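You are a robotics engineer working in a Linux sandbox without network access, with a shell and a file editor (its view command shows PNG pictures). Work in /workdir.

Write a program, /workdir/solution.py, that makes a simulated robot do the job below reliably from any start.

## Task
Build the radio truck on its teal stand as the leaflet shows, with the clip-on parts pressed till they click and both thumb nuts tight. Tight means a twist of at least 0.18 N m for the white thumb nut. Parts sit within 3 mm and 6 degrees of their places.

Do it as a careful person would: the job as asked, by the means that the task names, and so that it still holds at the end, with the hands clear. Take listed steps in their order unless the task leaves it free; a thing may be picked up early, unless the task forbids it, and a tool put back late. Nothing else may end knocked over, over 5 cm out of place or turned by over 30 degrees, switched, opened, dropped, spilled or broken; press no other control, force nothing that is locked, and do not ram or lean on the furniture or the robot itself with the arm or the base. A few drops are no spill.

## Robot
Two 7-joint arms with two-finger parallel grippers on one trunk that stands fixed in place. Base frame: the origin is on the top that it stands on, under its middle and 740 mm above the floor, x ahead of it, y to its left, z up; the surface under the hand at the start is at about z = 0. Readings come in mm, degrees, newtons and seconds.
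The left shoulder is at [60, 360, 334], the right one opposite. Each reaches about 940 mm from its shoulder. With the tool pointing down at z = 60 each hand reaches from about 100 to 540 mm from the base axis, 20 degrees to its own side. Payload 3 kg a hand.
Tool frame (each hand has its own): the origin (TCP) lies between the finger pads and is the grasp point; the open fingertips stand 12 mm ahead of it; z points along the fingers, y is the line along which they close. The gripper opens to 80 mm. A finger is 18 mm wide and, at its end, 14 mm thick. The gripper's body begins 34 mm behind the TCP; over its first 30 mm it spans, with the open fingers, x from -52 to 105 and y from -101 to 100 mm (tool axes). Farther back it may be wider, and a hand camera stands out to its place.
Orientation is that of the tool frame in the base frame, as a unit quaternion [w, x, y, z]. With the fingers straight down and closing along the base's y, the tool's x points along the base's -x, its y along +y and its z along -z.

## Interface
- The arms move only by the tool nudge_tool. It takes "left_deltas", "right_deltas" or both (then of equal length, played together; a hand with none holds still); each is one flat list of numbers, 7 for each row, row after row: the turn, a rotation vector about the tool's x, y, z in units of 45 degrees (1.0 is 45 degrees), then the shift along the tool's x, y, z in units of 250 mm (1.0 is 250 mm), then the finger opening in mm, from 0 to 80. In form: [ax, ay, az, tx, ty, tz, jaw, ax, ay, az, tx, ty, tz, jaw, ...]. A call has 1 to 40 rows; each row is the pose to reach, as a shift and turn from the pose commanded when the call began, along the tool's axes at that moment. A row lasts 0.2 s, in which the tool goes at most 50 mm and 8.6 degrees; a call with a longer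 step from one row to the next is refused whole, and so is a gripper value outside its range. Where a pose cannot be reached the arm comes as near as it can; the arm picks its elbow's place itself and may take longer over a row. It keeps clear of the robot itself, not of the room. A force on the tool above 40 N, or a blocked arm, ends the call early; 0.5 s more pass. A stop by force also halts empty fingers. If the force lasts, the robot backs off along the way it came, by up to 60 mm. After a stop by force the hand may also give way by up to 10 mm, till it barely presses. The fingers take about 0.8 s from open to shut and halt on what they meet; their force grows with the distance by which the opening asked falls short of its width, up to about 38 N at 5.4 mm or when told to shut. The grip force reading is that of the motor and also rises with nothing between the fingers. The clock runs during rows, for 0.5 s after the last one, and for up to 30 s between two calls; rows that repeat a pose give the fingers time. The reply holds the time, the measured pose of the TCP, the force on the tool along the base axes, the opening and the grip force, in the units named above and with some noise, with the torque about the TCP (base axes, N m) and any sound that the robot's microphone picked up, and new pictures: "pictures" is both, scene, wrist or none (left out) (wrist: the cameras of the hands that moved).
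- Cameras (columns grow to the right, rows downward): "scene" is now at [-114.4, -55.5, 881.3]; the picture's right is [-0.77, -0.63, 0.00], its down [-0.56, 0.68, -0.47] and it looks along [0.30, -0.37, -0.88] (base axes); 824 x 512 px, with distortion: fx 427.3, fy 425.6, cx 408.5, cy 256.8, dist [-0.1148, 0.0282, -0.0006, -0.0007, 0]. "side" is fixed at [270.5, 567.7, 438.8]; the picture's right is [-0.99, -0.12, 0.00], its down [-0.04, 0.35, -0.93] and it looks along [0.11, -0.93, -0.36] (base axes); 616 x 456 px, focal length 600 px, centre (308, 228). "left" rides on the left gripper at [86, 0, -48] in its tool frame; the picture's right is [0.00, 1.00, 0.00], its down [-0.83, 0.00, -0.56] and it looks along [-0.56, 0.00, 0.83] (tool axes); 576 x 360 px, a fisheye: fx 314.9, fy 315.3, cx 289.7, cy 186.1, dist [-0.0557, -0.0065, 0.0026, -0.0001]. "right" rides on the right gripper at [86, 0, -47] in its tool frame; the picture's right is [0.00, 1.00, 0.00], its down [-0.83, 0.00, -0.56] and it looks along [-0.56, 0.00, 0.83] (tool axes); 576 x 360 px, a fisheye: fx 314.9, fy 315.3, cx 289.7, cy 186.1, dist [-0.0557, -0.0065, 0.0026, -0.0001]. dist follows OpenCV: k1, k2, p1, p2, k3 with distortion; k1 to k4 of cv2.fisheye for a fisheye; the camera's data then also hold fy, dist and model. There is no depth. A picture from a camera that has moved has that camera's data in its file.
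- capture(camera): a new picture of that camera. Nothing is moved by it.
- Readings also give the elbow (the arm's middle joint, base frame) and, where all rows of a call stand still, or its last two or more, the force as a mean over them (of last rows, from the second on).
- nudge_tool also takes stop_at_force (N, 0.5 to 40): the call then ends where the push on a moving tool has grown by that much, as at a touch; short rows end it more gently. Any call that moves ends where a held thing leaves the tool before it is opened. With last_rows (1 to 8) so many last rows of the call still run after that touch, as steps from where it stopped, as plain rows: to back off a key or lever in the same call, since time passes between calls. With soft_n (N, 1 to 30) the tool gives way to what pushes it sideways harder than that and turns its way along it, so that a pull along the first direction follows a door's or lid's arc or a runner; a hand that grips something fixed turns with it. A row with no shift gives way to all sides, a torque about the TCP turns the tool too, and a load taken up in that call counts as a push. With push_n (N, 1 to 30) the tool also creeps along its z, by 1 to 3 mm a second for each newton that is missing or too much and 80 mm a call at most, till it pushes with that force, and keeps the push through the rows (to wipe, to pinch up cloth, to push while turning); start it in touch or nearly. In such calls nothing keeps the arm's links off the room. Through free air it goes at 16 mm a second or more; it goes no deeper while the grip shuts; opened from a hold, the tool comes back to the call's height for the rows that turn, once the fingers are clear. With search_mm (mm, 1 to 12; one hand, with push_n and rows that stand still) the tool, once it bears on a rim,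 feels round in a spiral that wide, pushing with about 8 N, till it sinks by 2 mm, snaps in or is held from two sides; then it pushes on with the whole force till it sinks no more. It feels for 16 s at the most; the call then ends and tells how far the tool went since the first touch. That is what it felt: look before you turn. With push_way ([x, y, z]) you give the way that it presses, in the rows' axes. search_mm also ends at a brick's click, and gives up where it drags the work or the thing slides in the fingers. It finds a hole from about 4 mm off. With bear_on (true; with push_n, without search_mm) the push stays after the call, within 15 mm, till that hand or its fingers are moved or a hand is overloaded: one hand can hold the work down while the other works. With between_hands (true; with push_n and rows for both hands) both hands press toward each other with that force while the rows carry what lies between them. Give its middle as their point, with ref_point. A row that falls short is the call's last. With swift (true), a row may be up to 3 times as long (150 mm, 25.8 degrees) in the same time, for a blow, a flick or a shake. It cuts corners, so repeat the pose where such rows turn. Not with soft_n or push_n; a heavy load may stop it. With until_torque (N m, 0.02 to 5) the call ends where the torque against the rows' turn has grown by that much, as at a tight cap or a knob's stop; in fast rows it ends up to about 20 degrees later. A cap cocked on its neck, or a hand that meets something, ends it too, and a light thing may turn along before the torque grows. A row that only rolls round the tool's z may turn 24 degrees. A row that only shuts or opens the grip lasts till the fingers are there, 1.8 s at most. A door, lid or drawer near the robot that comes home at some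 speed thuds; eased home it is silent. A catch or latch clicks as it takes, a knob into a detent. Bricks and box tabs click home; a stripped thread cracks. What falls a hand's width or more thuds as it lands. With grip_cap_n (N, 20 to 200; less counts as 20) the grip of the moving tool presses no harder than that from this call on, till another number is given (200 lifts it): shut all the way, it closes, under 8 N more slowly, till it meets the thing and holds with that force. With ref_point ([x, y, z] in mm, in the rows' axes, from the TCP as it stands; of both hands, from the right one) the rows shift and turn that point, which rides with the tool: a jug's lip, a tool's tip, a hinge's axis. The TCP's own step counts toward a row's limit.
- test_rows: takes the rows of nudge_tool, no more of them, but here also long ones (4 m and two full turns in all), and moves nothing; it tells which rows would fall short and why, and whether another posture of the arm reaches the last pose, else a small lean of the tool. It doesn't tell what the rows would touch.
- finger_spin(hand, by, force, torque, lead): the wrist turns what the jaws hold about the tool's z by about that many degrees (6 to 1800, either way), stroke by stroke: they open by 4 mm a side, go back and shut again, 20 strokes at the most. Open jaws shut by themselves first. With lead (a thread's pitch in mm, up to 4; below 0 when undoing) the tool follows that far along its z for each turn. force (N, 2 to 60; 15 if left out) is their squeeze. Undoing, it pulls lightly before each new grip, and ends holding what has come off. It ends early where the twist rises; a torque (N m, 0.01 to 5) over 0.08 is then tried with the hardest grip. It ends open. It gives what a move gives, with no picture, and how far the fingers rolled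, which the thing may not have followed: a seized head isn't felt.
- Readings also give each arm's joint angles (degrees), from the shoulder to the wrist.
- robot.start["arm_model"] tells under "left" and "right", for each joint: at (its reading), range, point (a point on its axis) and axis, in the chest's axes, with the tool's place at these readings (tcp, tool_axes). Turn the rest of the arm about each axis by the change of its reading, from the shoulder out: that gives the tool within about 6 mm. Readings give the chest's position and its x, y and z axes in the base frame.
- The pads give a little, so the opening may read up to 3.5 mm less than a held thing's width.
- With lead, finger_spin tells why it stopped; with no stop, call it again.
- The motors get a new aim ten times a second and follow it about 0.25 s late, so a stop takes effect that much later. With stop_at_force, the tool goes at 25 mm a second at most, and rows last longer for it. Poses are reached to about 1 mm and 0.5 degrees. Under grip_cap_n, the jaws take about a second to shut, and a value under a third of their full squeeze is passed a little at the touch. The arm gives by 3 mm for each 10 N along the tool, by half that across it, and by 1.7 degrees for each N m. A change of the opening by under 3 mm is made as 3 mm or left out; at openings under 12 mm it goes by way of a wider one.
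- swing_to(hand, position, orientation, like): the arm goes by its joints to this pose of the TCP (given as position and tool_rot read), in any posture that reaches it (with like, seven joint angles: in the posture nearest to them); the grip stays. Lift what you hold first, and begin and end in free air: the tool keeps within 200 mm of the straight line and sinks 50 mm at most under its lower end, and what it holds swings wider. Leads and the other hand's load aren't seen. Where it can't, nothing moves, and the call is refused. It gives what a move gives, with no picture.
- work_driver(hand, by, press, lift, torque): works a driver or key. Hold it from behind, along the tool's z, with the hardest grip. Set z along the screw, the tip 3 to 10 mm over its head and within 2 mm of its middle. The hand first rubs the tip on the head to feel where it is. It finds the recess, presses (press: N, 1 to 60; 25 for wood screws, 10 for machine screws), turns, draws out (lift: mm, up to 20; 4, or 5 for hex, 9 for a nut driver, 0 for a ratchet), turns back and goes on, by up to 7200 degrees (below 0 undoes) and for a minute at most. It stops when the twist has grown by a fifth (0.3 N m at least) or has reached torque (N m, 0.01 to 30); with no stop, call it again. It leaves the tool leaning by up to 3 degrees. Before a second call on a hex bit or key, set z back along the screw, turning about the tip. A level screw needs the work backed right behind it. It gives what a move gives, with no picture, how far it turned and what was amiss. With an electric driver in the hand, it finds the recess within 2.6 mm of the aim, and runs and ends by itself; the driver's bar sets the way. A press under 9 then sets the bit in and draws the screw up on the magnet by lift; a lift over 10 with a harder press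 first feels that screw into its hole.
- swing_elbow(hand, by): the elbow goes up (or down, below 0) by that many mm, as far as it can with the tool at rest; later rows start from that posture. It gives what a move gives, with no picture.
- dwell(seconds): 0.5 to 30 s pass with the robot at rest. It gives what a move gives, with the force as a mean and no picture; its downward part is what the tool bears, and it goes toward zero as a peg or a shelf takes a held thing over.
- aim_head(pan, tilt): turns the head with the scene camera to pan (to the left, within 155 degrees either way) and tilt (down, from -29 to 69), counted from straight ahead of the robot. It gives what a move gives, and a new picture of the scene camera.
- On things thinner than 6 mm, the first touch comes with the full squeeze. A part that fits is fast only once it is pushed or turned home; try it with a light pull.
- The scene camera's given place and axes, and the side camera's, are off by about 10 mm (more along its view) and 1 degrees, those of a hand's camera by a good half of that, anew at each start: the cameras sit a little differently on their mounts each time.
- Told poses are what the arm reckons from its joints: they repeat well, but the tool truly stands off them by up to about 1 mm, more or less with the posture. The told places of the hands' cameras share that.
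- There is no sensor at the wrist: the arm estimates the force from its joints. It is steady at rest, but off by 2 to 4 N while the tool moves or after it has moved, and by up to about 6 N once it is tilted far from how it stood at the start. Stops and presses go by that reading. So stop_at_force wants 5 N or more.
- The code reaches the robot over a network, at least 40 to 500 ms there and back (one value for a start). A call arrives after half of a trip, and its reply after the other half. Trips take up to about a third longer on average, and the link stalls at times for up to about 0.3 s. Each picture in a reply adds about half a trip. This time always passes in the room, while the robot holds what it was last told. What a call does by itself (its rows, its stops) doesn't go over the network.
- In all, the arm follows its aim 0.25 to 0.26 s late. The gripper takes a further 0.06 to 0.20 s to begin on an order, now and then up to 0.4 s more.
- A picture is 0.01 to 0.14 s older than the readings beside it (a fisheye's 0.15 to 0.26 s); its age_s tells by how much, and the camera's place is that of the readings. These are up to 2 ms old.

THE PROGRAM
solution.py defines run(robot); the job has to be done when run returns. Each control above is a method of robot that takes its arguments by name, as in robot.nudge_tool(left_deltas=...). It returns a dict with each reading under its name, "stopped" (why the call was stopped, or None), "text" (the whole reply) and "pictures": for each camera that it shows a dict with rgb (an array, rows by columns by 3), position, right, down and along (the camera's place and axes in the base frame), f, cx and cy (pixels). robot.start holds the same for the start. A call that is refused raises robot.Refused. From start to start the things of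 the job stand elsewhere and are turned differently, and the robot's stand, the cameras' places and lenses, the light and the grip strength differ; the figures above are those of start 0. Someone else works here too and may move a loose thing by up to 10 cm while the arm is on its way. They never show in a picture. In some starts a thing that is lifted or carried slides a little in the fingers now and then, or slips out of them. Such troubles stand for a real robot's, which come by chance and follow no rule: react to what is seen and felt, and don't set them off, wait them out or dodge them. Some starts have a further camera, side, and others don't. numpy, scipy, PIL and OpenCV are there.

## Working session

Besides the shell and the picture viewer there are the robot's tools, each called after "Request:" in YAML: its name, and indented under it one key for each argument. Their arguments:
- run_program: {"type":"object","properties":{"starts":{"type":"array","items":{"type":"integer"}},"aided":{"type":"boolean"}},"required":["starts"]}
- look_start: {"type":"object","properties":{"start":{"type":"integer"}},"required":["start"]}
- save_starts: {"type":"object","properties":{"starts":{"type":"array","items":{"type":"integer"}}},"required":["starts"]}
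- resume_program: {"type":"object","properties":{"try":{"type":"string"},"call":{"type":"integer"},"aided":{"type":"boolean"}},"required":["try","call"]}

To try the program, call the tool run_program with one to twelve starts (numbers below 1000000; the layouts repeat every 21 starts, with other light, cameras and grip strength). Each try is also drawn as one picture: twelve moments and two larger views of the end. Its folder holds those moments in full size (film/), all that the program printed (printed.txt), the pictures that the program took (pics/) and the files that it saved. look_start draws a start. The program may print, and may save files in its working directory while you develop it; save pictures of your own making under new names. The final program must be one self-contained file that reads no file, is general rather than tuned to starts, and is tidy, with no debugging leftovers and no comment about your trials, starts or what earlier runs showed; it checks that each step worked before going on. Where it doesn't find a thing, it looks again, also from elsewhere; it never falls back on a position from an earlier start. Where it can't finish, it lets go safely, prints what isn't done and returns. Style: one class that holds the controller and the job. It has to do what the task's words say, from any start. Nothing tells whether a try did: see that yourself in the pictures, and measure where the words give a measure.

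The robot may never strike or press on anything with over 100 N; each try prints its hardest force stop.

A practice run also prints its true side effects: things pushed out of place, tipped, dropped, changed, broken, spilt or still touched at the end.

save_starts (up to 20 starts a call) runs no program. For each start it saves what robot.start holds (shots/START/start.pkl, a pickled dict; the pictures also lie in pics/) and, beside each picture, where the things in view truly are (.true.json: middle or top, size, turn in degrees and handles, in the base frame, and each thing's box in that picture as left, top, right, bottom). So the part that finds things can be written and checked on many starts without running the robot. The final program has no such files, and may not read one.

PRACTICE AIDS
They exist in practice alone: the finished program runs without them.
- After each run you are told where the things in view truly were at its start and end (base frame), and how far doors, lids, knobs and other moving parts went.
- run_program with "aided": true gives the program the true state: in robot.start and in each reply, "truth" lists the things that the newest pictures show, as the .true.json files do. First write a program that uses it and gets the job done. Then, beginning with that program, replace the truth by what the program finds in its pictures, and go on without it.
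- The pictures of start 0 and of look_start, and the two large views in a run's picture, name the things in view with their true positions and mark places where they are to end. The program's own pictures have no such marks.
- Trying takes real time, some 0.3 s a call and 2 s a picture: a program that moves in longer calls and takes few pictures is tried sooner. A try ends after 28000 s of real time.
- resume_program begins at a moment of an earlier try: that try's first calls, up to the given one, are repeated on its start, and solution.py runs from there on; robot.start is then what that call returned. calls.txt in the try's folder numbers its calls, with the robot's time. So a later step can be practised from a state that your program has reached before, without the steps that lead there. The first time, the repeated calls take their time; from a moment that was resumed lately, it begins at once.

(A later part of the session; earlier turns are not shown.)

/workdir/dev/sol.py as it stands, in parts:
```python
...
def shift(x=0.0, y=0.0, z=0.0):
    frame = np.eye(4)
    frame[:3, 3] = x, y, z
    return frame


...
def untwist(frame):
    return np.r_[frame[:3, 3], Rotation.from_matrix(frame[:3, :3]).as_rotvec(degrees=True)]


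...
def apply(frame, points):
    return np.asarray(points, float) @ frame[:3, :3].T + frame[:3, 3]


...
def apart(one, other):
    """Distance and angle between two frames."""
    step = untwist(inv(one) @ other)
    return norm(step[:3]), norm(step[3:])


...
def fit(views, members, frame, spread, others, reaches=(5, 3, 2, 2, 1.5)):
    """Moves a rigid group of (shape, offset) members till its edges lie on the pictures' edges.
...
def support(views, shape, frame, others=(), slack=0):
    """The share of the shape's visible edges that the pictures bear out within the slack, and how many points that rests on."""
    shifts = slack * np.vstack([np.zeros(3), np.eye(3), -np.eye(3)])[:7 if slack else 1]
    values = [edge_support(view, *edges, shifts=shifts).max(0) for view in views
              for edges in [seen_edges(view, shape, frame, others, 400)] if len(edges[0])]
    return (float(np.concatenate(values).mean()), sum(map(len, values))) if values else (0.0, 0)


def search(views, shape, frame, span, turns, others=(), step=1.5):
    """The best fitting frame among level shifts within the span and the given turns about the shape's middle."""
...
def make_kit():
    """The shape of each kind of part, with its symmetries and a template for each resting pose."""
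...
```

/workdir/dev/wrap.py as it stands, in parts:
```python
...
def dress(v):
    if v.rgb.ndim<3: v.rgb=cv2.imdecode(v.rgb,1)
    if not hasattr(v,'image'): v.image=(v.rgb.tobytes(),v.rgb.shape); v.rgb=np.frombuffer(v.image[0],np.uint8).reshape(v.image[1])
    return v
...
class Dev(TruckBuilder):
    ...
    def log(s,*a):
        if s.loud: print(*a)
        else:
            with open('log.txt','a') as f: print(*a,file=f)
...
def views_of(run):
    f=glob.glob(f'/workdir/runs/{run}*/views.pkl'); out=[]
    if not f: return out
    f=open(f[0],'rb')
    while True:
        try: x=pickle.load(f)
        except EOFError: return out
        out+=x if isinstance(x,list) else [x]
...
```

View /workdir/m1.png

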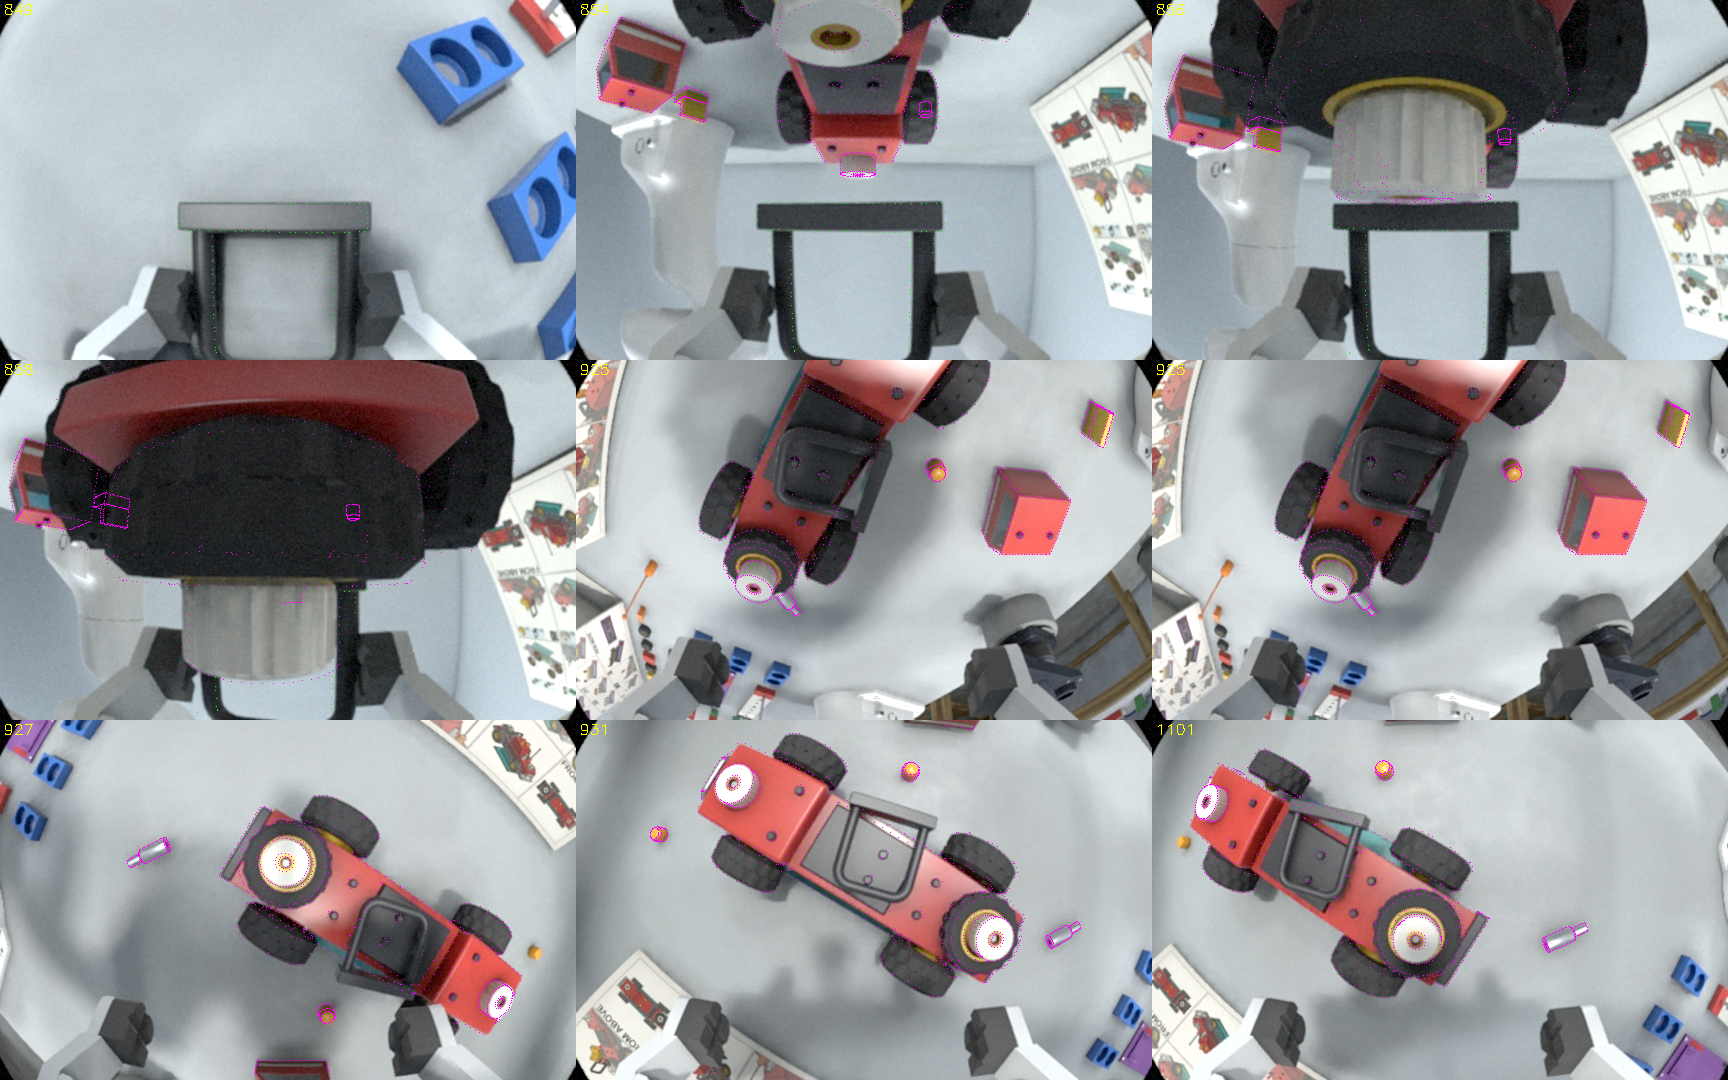

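```bash
cd /workdir/dev; cat > heldfit.py <<'E'
import sys,glob,re
from wrap import *
kit=make_kit(); kind=sys.argv[1]; sh=kit[kind]
for d in sys.argv[2:]:
  for run in sorted(glob.glob(f'/workdir/runs/{d}*')):
    run=run.split('/')[-1]
    if not glob.glob(f'/workdir/runs/{run}/log.txt'): continue
    L=open(f'/workdir/runs/{run}/log.txt',errors='ignore').read().splitlines(); vs=None
    for i,l in enumerate(L):
        if f' == {kind}' not in l: continue
        blk=[]
        for x in L[i+1:]:
            if ' -- ' in x: break
            blk.append(x)
        same=[x for x in blk if ' same ' in x]; car=[x for x in blk if ' carrier ' in x]; pk=[x for x in blk if ' pecks ' in x]
        if not same or len(car)<3: continue
        vs=vs or views_of(run); n=int(same[0].split()[0]); v=dress(min(vs,key=lambda v:abs(v.n-n)))
        T=[T for k,T,s in v.things if s=='held'][0]; oth=[(kit[k],F) for k,F,s in v.things if s=='fitted']
        v.blockers=v.blockers[:3]
        seat=[F for k,F,s in v.things if k=='chassis'][0]; T=min(T@sh.symmetries,key=lambda F:apart(F,seat)[1])
        mid=shift(*apply(T,sh.middle)); mem=[(sh,inv(mid)@T)]
        F=fit([v],mem,mid,(3,3,3,4,4,4),oth,(8,5,3,2,2,1.5))@mem[0][1]
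        c=[float(re.search(r'\[(\S+)',x)[1]) for x in car[:3]]
        r=''
        if pk: h=re.search(r'\[(.*?)\]',pk[0])[1].split(); at=np.array(re.search(r'at \[(.*?)\]',pk[0])[1].split(),float); r='p%d>%s at %s fx %.1f'%(len(h),h[-1],at,c[2]+at[0])
        print(run[:3]+run[9:],untwist(inv(T)@F).round(1),'%.2f>%.2f'%(support([v],sh,T,oth)[0],support([v],sh,F,oth)[0]),c,r,'BACK'*any('put back' in x for x in blk),flush=True)
E
timeout 250 ../py heldfit.py 'roll bar' 079 077 076 075 | cut -c1-200
```

```text
079148 [ 0.4  1.2 -1.5  0.4 -1.4  0.8] 0.00>0.95 [1.1, 0.1, -1.8] p10>0.9 at [ 0.7 -0.8 -0.2] fx -1.1 
079159 [ 0.2  0.5 -0.1 -0.3 -0.4 -0.5] 0.81>0.92 [1.7, 1.5, 1.0] p1>0.48 at [-0.1  0.1 -0.1] fx 0.9 
079160 [ 0.7 -0.  -0.4 -1.   0.6  2.5] 0.69>0.88 [0.6, -0.4, 0.6]  
079162 [-0.9 -0.2 -1.6 -0.8 -1.   1.1] 0.29>0.89 [0.4, 2.2, -1.5] p10>1.0 at [ 0.7 -0.5 -0. ] fx -0.8 
079163 [-0.5 -0.1 -0.  -0.3 -1.1 -0.2] 0.91>0.90 [1.1, 1.2, 1.2] p3>2.2 at [ 0.   0.5 -3.2] fx 1.2 BACK
079163 [-0.4  0.8 -1.3 -0.6 -0.9  0.2] 0.09>0.73 [1.5, 1.6, 0.6] p1>1.90 at [-0.1 -0.4 -0. ] fx 0.5 
077126 [-0.4 -0.6  0.3  0.  -0.5 -0.1] 0.80>0.91 [-0.0, -0.5, -0.5] p1>0.53 at [0.2 0.4 0.1] fx -0.3 
077128 [ 0.7 -0.3  0.   0.2 -0.9 -0.1] 0.93>0.95 [1.6, 1.6, -0.9] p1>0.18 at [ 0.   0.  -0.2] fx -0.9 
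077129 [-1.3  0.3 -0.6  0.1 -0.2  0.8] 0.61>0.91 [1.8, 1.6, -0.6] p10>2.1 at [ 0.8  0.  -0.1] fx 0.2 
077135 [-1.7  1.4 -1.4 -0.7 -0.4  0.7] -0.03>0.95 [0.9, 0.9, 1.1] p3>1.9 at [ 0.8  0.5 -3.1] fx 1.9 
077137 [ 0.3  1.9 -1.4  0.4 -0.1  0.1] -0.04>0.95 [1.9, 1.7, 1.5] p7>0.4 at [-1.3 -0.8 -0. ] fx 0.2 
077140 [-1.3  0.4  0.1 -0.2 -0.4  1.1] 0.66>0.86 [-0.3, 0.6, -0.4] p1>1.96 at [ 0.9  0.3 -0.1] fx 0.5 
076122 [ 0.4  1.2 -1.1  0.2 -1.   0.8] 0.20>0.93 [-0.4, 0.3, -0.1] p1>1.02 at [ 0.4 -0.4 -0.1] fx 0.3 
076124 [-1.2  0.2 -1.5 -0.4 -0.   0.6] 0.26>0.93 [0.6, 0.8, 1.1] p13>1.2 at [ 0.6 -0.  -0.1] fx 1.7 
076127 [ 0.3 -1.1  0.4 -0.2 -0.3  0.2] 0.59>0.93 [1.5, 1.6, 0.4] p1>0.29 at [-0.2  0.6  0.2] fx 0.2 
076136 [ 0.3 -0.6  0.2 -0.9 -1.9  0.8] 0.76>0.86 [-0.7, -0.1, -0.1] p1>1.66 at [-0.6  0.7  0. ] fx -0.7 
076139 [ 1.4  0.7 -0.4  0.1  0.3 -2.8] 0.69>0.89 [-0.1, -0.4, -0.4] p8>0.9 at [-1.4 -0.8  3.3] fx -1.8 
075121 [ 2.1  0.5 -0.8 -1.   0.6  1.4] 0.41>0.91 [1.5, 1.6, 0.5]  
075121 [-0.7  0.2 -2.  -0.2 -0.3  0.3] 0.25>0.93 [1.9, 0.8, 0.2] p36>1.0 at [-0.1  0.2  0.1] fx 0.1 
075130 [ 0.2  1.8 -0.5  0.3 -0.5  0.5] 0.27>0.90 [0.9, 0.9, -0.6] p10>1.0 at [ 1.1 -1.1 -0.3] fx 0.5 
075133 [-0.1  0.6 -1.1 -0.3 -0.8  0.6] 0.13>0.82 [1.8, 2.0, 1.8] p1>0.50 at [-0.2 -0.3  0. ] fx 1.6 
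075138 [-0.6 -0.  -0.3 -0.4 -0.6  0.5] 0.75>0.84 [-0.1, 0.9, -1.4] p1>0.57 at [ 0.1 -0.  -0.1] fx -1.3 
075141 [-0.6 -0.5 -0.2 -0.7 -1.2  0.2] 0.83>0.93 [0.3, -0.7, -0.3] p12>2.2 at [ 0.7 -0.7 -3. ] fx 0.4 
075144 [-0.1  1.1 -0.9 -0.1 -1.   0.2] 0.04>0.91 [0.1, 0.2, -0.5] p13>0.9 at [-0.5 -0.6 -0.2] fx -1.0 
```

```bash
cd /workdir; wc -l src/*.py; cat src/30_vision.py | sed -n 1,400p
```

```text
   183 src/10_geo.py
   200 src/20_parts.py
   347 src/30_vision.py
   370 src/35_detect.py
   125 src/40_kin.py
   211 src/45_grip.py
   396 src/50_robot.py
   214 src/55_find.py
   239 src/60_plan.py
   151 src/70_handle.py
   237 src/75_seat.py
   130 src/80_job.py
  2803 total

# ---------------------------------------------------------------- pictures

def grey_of(rgb):
    """The colour that the grey table has in a picture."""
    pixels = rgb[::4, ::4].reshape(-1, 3) + np.float32(1)
    shares = pixels / pixels.mean(1, keepdims=True)
    plain = np.ptp(shares, axis=1) <= max(0.45, np.percentile(np.ptp(shares, axis=1), 20))
    return np.median(shares[plain], 0) * np.median(pixels[plain])


def make_view(picture, correction):
    """A picture with its lens and its camera's frame, as told and as corrected."""
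    told = shift(*picture["position"])
    u, _, v = np.linalg.svd(np.array([picture["right"], picture["down"], picture["along"]], float).T)
    told[:3, :3] = u @ v
    image = np.asarray(picture["rgb"], np.uint8).tobytes(), np.shape(picture["rgb"])
    rgb = np.frombuffer(image[0], np.uint8).reshape(image[1])
    return Record(rgb=rgb, image=image, grey=grey_of(rgb), told=told, frame=told @ correction,
                  blockers=[], focal=np.array([picture["f"], picture.get("fy", picture["f"])]),
                  centre=np.array([picture["cx"], picture["cy"]]), bend=np.array(picture["dist"], float))


@lru_cache(12)
def smoothed(image):
    return cv2.GaussianBlur(np.frombuffer(image[0], np.uint8).reshape(image[1]).astype(np.float32), (0, 0), 0.6)


def bent(view, angle):
    k, square = view.bend, angle * angle
    return 1 + square * (k[0] + square * (k[1] + square * (k[2] + square * k[3])))


def project(view, points):
    """Pixels of points in a hand camera's fisheye picture."""
    local = (points - view.frame[:3, 3]) @ view.frame[:3, :3]
    radius = np.hypot(local[..., 0], local[..., 1]) + 1e-9
    angle = np.minimum(np.arctan2(radius, local[..., 2]), 1.45)
    return local[..., :2] * (angle * bent(view, angle) / radius)[..., None] * view.focal + view.centre


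def rays(view, pixels):
    flat = (np.asarray(pixels, float) - view.centre) / view.focal
    radius = norm(flat, axis=-1) + 1e-9
    angle = radius
    for _ in range(10):
        angle = radius / bent(view, angle)
    local = np.concatenate([flat * (np.sin(angle) / radius)[..., None], np.cos(angle)[..., None]], -1)
    return local @ view.frame[:3, :3].T


def on_level(view, pixels, height):
    ways = rays(view, pixels)
    return view.frame[:3, 3] + ways * ((height - view.frame[2, 3]) / ways[..., 2:])


def in_picture(view, pixels, margin=3):
    height, width = view.rgb.shape[:2]
    x, y = abs(pixels[..., 0] - width / 2), abs(pixels[..., 1] - height / 2)
    return (x < width / 2 - margin) & (y < height / 2 - margin) & (x * x + y * y < (0.545 * width - margin) ** 2)


def sample(image, pixels):
    pixels = np.asarray(pixels, np.float32)
    flat = pixels.reshape(-1, pixels.shape[-2], 2)
    values = cv2.remap(image, flat[..., 0], flat[..., 1], cv2.INTER_LINEAR, borderMode=cv2.BORDER_REPLICATE)
    return values.reshape(pixels.shape[:-1] + image.shape[2:])


def seen_edges(view, shape, frame, others=(), most=700):
    """The shape's edges that this picture shows past the fingers and the other (shape, frame) pairs."""
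    eye = view.frame[:3, 3]
    points, tangents = outline(shape, frame, eye, most)
    keep = np.flatnonzero(in_picture(view, project(view, points), 5))
    for other, place in list(view.blockers) + list(others):
        keep = keep[~hidden(other, place, points[keep], eye)]
    return points[keep], tangents[keep]


def find_edges(view, points, tangents, reach):
    """For each edge point: pixels to the picture's nearest edge, how sure that is, and pixels per mm of motion."""
    pixels = project(view, points)
    along = unit(project(view, points + 0.1 * tangents) - pixels)
    across = along[:, ::-1] * [-1, 1]
    gain = np.stack([((project(view, points + 0.05 * way) - pixels) * across).sum(1) / 0.05 for way in np.eye(3)], 1)
    steps = np.arange(-reach - 1, reach + 1.01, 0.5)
    line = pixels[:, None] + across[:, None] * steps[:, None]
    profile = sum(sample(smoothed(view.image), line + k * along[:, None]) for k in (-1.2, 0, 1.2)) / 3
    slope = norm(profile[:, 2:] - profile[:, :-2], axis=2)
    middle = slope[:, 1:-1]
    merit = np.sqrt(middle) * (middle >= slope[:, :-2]) * (middle >= slope[:, 2:]) * np.exp(-(steps[2:-2] / reach) ** 2)
    best, rows = merit.argmax(1) + 1, np.arange(len(points))
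    before, peak, after = slope[rows, best - 1], slope[rows, best], slope[rows, best + 1]
    offset = steps[best + 1] + 0.25 * (before - after) / np.minimum(before - 2 * peak + after, -1e-6)
    found = (merit.max(1) > 0) & in_picture(view, pixels, reach + 2)
    return np.where(found, offset, 0), found * peak ** 2 / (peak ** 2 + 49), gain


def robust_step(slopes, offsets, weights, stiffness, pull, reach):
    """Least-squares step that discounts stray edges and is held back by a prior."""
    step = np.zeros(slopes.shape[1])
    for _ in range(6):
        weight = weights / (1 + ((offsets - slopes @ step) / max(0.5, reach / 4)) ** 2) ** 2
        step = np.linalg.solve(slopes.T @ (slopes * weight[:, None]) + stiffness,
                               slopes.T @ (weight * offsets) + stiffness @ pull)
    return step


def group_edges(views, members, frame, others):
    """What each picture shows of the edges of a rigid group of (shape, offset) members, in the group's frame."""
    edges = []
    for view, (shape, offset) in product(views, members):
        rest = [(other, frame @ place) for other, place in members if place is not offset] + list(others)
        points, tangents = seen_edges(view, shape, frame @ offset, rest)
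        edges += [(view, apply(inv(frame), points), tangents @ frame[:3, :3])] * bool(len(points))
    return edges


def fit(views, members, frame, spread, others, reaches=(5, 3, 2, 2, 1.5)):
    """Moves a rigid group of (shape, offset) members till its edges lie on the pictures' edges.

    spread says how far the frame may be off, in shifts along and turns about the base's axes."""
    stiffness = 3 * np.diag(np.array(spread, float) ** -2)
    start, edges = frame, []
    for index, reach in enumerate(reaches):
        if index % 2 == 0:
            edges = group_edges(views, members, frame, others)
        if not edges:
            return frame
        rows = []
        for view, points, tangents in edges:
            points = apply(frame, points)
            zoom = np.clip(230 / norm(points.mean(0) - view.frame[:3, 3]), 1, max(1, reach / 2))
            offsets, weights, gain = find_edges(view, points, tangents @ frame[:3, :3].T, round(2 * reach * zoom) / 2)
            rows.append(np.c_[gain, np.radians(np.cross(points - frame[:3, 3], gain)), offsets, weights])
        rows = np.vstack(rows)
        pull = np.r_[start[:3, 3] - frame[:3, 3], untwist(start @ inv(frame))[3:]]
        frame = moved(frame, robust_step(rows[:, :6], rows[:, 6], rows[:, 7], stiffness, pull, reach))
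    return frame


def edge_field(image, floor=1.5):
    """Per pixel, how surely a thin edge passes, as a vector at twice the angle of its normal."""
    dx, dy = cv2.Sobel(image, cv2.CV_32F, 1, 0, scale=1 / 8), cv2.Sobel(image, cv2.CV_32F, 0, 1, scale=1 / 8)
    mix = np.full((1, 3), 1 / 3, np.float32)
    xx, yy, xy = (cv2.GaussianBlur(cv2.transform(a * b, mix), (0, 0), 0.7) for a, b in ((dx, dx), (dy, dy), (dx, dy)))
    vectors = cv2.merge([xx - yy, 2 * xy])
    energy = cv2.magnitude(xx - yy, 2 * xy) + 1e-6
    slope = np.sqrt(energy)
    ridge = np.maximum(slope - 0.8 * cv2.GaussianBlur(slope, (0, 0), 3), 0) ** 2
    noise = max(0.5, floor * float(np.median(slope[::3, ::3]))) ** 2
    return vectors * (ridge / (ridge + noise) / energy)[..., None]


@lru_cache(24)
def field_of(image, blur):
    return cv2.GaussianBlur(field_of(image, 0), (0, 0), blur) if blur else edge_field(smoothed(image))


def edge_support(view, points, tangents, blur=0.0, shifts=np.zeros((1, 3))):
    """For each shift and edge point, how well the picture bears that edge out (-1 to 1)."""
    along = unit(project(view, points + 0.1 * tangents) - project(view, points))
    wanted = np.c_[along[:, 1] ** 2 - along[:, 0] ** 2, -2 * along[:, 0] * along[:, 1]].astype(np.float32)
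    pixels = project(view, points + shifts[:, None])
    return np.einsum("spk,pk->sp", sample(field_of(view.image, blur), pixels), wanted) * in_picture(view, pixels)


def support(views, shape, frame, others=(), slack=0):
    """The share of the shape's visible edges that the pictures bear out within the slack, and how many points that rests on."""
    shifts = slack * np.vstack([np.zeros(3), np.eye(3), -np.eye(3)])[:7 if slack else 1]
    values = [edge_support(view, *edges, shifts=shifts).max(0) for view in views
              for edges in [seen_edges(view, shape, frame, others, 400)] if len(edges[0])]
    return (float(np.concatenate(values).mean()), sum(map(len, values))) if values else (0.0, 0)


def search(views, shape, frame, span, turns, others=(), step=1.5):
    """The best fitting frame among level shifts within the span and the given turns about the shape's middle."""
    line = np.arange(-span, span + 0.01, step)
    shifts = np.array([[x, y, 0] for x in line for y in line])
    middle = shift(*apply(frame, shape.middle))
    best = -np.inf, frame
    for angles in turns:
        place = middle @ twist(np.r_[0, 0, 0, angles]) @ inv(middle) @ frame
        total = np.zeros(len(shifts))
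        for view in views:
            points, tangents = seen_edges(view, shape, place, others, 220)
            if len(points):
                blur = round(0.9 * step * view.focal[0] / norm(middle[:3, 3] - view.frame[:3, 3])) / 2
                total += edge_support(view, points, tangents, blur, shifts).sum(1) / (len(points) + 20)
        if total.max() > best[0]:
            best = total.max(), shift(*shifts[total.argmax()]) @ place
    return best[1]


def pin_group(views, members, frame, others):
    """The frame within a few mm of this one that fits a level group of (shape, offset) members best, and how sure that is."""
    edges, shifts = group_edges(views, members, frame, others), np.mgrid[-4:4.1:0.5, -4:4.1:0.5, 0:1].reshape(3, -1).T

    def merits(place, shifts, blur):
        total = sum(edge_support(view, apply(place, points), tangents @ place[:3, :3].T, blur, shifts).sum(1)
                    for view, points, tangents in edges)
        strays = norm((shifts + place[:3, 3] - frame[:3, 3])[:, :2], axis=1) ** 2 + apart(place, frame)[1] ** 2
        return total / (sum(len(edge[1]) for edge in edges) + 40) - 0.008 * strays

    yaws, options = np.arange(-1.4, 1.5, 0.7), []
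    scores = np.array([merits(frame @ turn("z", yaw), shifts, 1.0) for yaw in yaws])
    for _ in range(4):
        yaw, best = np.unravel_index(scores.argmax(), scores.shape)
        scores[:, norm(shifts - shifts[best], axis=1) < 1.3] = -np.inf
        option = shift(*shifts[best]) @ frame @ turn("z", yaws[yaw])
        option = fit(views, members, option, (0.8, 0.8, 0.7, 0.3, 0.3, 0.5), others, (3, 2, 2, 1.5))
        options.append((option, merits(option, np.zeros((1, 3)), 0)[0]))
    return max(options, key=lambda option: option[1])


def imprint(view, shape, frame, others):
    """The edges that the picture shows on a held shape past the others, as points and directions in the tool's frame."""
    field, eye = field_of(view.image, 0), view.frame[:3, 3]
    pixels = np.argwhere(norm(field, axis=2) > 0.7)[::2, ::-1]
    pixels = pixels[in_picture(view, pixels, 4)]
    enter, leave = cast(shape, apply(inv(frame), eye), rays(view, pixels) @ frame[:3, :3])
    depth = np.where(enter < leave + 4, enter, np.inf).min(1)
    pixels, depth = pixels[np.isfinite(depth)], depth[np.isfinite(depth), None]
    angles = np.arctan2(*field[pixels[:, 1], pixels[:, 0]].T[::-1]) / 2
    points, further = (eye + depth * rays(view, pixels + step * np.c_[-np.sin(angles), np.cos(angles)]) for step in (0, 1))
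    keep = np.flatnonzero(~np.any([hidden(*blocker, points, eye) for blocker in view.blockers + others], 0))
    keep = keep[::len(keep) // 300 + 1]
    return apply(inv(view.tool), points[keep]), unit(further - points)[keep] @ view.tool[:3, :3]


def best_slide(view, marks, leeway, middle, angles, step, count, blur):
    """Of the slides and turns between the pads round the middle one, the likeliest for these marks, and how well it fits.

    A thing slides down most readily; other ways count for nothing from the leeway on."""
    slides = middle[:3, 3] + step * np.mgrid[-count:count + 1, :1, -count:count + 1].reshape(3, -1).T
    moves = slides @ view.tool[:3, :3].T
    doubts = norm(moves[:, :2], axis=1) / leeway + np.maximum(moves[:, 2] / leeway, -moves[:, 2] / 50)
    found = []
    for angle in untwist(middle)[4] + angles:
        frame = view.tool @ turn("y", angle)
        scores = edge_support(view, apply(frame, marks[0]), marks[1] @ frame[:3, :3].T, blur, moves).mean(1)
        scores *= np.maximum(1 - doubts - abs(angle) / (4 * leeway), 0)
        found.append((shift(*slides[scores.argmax()]) @ turn("y", angle), scores.max()))
    return max(found, key=lambda each: each[1])


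def track(view, marks, leeway, others):
    """How a held thing with this imprint has slid in the tool's frame, if the picture plainly shows it past the others."""
    points, eye = apply(view.tool, marks[0]), view.frame[:3, 3]
    if len(points) < 20 or any(hidden(*other, points - drop, eye).mean() > 0.1 for other in others for drop in (0, [0, 0, 6])):
        return np.eye(4)
    still = best_slide(view, marks, 30, np.eye(4), np.arange(-1, 1.1, 0.5), 0.25, 2, 0)[1]
    rough = best_slide(view, marks, leeway, np.eye(4), np.arange(-24, 25, 3), 1, 11, 1.5)[0]
    slide, score = best_slide(view, marks, leeway, rough, np.arange(-3, 3.1, 0.75), 0.3, 4, 0)
    return slide if score > max(0.25, still + 0.12) else np.eye(4)


def sameness(before, after, shape, grip):
    """How well the broad edges on the far end of a held shape recur in a later picture; 1 if too little of it shows."""
    first, second = (edge_field(cv2.resize(smoothed(view.image), None, fx=1 / 3, fy=1 / 3, interpolation=cv2.INTER_AREA))
                     for view in (before, after))
    cells, frame, eye = np.argwhere(norm(first, axis=2) > 0.6), before.tool @ inv(grip), before.frame[:3, 3]
    ways = rays(before, 3 * cells[:, ::-1] + 1)
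    enter, leave = cast(shape, apply(inv(frame), eye), ways @ frame[:3, :3])
    depth = np.where((enter < leave + 4) & (leave > 0), enter, 1000).min(1)
    points = eye + depth[:, None] * ways
    far = (depth < 1000) & (norm(apply(inv(before.tool), points)[:, ::2], axis=1) > 25) & in_picture(before, 3 * cells[:, ::-1] + 1, 8)
    rows, columns = cells[far & ~np.any([hidden(*blocker, points, eye) for blocker in before.blockers], 0)].T
    edges = first[rows, columns]
    return max((edges * second[rows + step, columns]).sum() for step in (-1, 0, 1)) / (edges ** 2).sum() if len(rows) > 150 else 1


def teal_blob(rgb):
    """The pixels of the largest teal patch."""
    hue, colourful, bright = cv2.split(cv2.cvtColor(np.ascontiguousarray(rgb), cv2.COLOR_RGB2HSV))
    mask = ((abs(hue.astype(int) - 90) < 12) & (colourful > 85) & (bright > 20)).astype(np.uint8)
    count, labels, stats, _ = cv2.connectedComponentsWithStats(cv2.morphologyEx(mask, cv2.MORPH_OPEN, np.ones((3, 3))))
    return np.argwhere(labels == 1 + stats[1:, 4].argmax())[:, ::-1] if count > 1 else np.zeros((0, 2))


def head_ray(picture, pixel):
    lens = np.array([[picture["f"], 0, picture["cx"]], [0, picture.get("fy", picture["f"]), picture["cy"]], [0, 0, 1]])
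    flat = cv2.undistortPoints(np.array([[pixel]], float), lens, np.array(picture.get("dist", [0] * 5), float))
    return np.r_[flat.ravel(), 1] @ np.array([picture["right"], picture["down"], picture["along"]])


def rough_mount(views, stand):
    """The camera's correction and the stand's frame that match the stand's teal outline in the pictures."""
    ways = np.array([[np.cos(angle), np.sin(angle)] for angle in np.arange(16) * np.pi / 8])
    blobs = [teal_blob(view.rgb) for view in views]
    extents = [(blob @ ways.T).max(0) for blob in blobs]
    middle = np.median([on_level(view, blob.mean(0), 12) for view, blob in zip(views, blobs)], 0)

    def misfit(values):
        corners = apply(shift(*values[6:8]) @ turn("z", values[8]), stand.corners[:16])
        for view in views:
            view.frame = view.told @ twist(values)
        misses = [(project(view, corners) @ ways.T).max(0) - extent for view, extent in zip(views, extents)]
        return np.concatenate(misses + [values[:3] / 8, values[3:6]])

    best = min((least_squares(misfit, np.r_[np.zeros(6), middle[:2], yaw], loss="soft_l1") for yaw in (-150, -90, -30)),
               key=lambda result: result.cost).x
    return twist(best), shift(*best[6:8]) @ turn("z", best[8])


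def pad_edges(view):
    """Points and directions (base frame) along the edges of both finger pads."""
    ends = PAD_EDGES + [0, view.opening / 2, 0]
    starts, stops = apply(view.tool, np.vstack([ends, ends * [1, -1, 1]])).transpose(1, 0, 2)
    return np.linspace(starts, stops, 10).reshape(-1, 3), np.tile(unit(stops - starts), (10, 1))


def match_pads(views, correction):
    """The camera's correction, shifted across its view so that the finger pads fall on their edges in the pictures."""
    shifts, scores = np.mgrid[-7:7.1:0.5, -7:7.1:0.5, 0:1].reshape(3, -1).T, 0
    for view in views:
        view.frame = view.told @ correction
        scores += edge_support(view, *pad_edges(view), 1.0, -shifts @ view.frame[:3, :3].T).sum(1)
    return correction @ shift(*shifts[scores.argmax()])


def fit_mount(views, shape, frame, correction, reaches, pads=True):
    """Refines the camera's correction and an upright shape's frame together, on the edges of the shape and the pads."""
    stiffness = 3 * np.diag(np.array([6, 6, 6, 1, 1, 1, 20, 20, 0.5, 10.0]) ** -2)
    for reach in reaches:
        rows = []
        for view in views:
            view.frame = view.told @ correction
            for (points, tangents), free in [(seen_edges(view, shape, frame), 1)] + [(pad_edges(view), 0)] * pads:
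                offsets, weights, gain = find_edges(view, points, tangents, reach)
                axes, turning = view.frame[:3, :3], np.radians(np.cross(points - view.frame[:3, 3], gain))
                yawing = np.radians(np.cross(points - frame[:3, 3], gain))[:, 2]
                rows.append(np.c_[-gain @ axes, -turning @ axes, free * gain, free * yawing, offsets, weights * (3 - 2 * free)])
        rows, pull = np.vstack(rows), np.r_[-untwist(correction), 0, 0, -frame[2, 3], 0]
        step = robust_step(rows[:, :10], rows[:, 10], rows[:, 11], stiffness, pull, reach)
        correction, frame = correction @ twist(step), moved(frame, np.r_[step[6:9], 0, 0, step[9]])
    for view in views:
        view.frame = view.told @ correction
    return correction, frame


def find_mount(views, shape):
    """The camera's correction and the stand's frame, from pictures that show the stand."""
    correction, frame = rough_mount(views, shape)
    correction, frame = fit_mount(views, shape, frame, correction, (6, 4, 3), pads=False)
    frame = max((frame, frame @ turn("z", 180)), key=lambda each: support(views, shape, each)[0])
    return fit_mount(views, shape, frame, match_pads(views, correction), (6, 5, 4, 3, 2, 2, 2, 1.5))
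```

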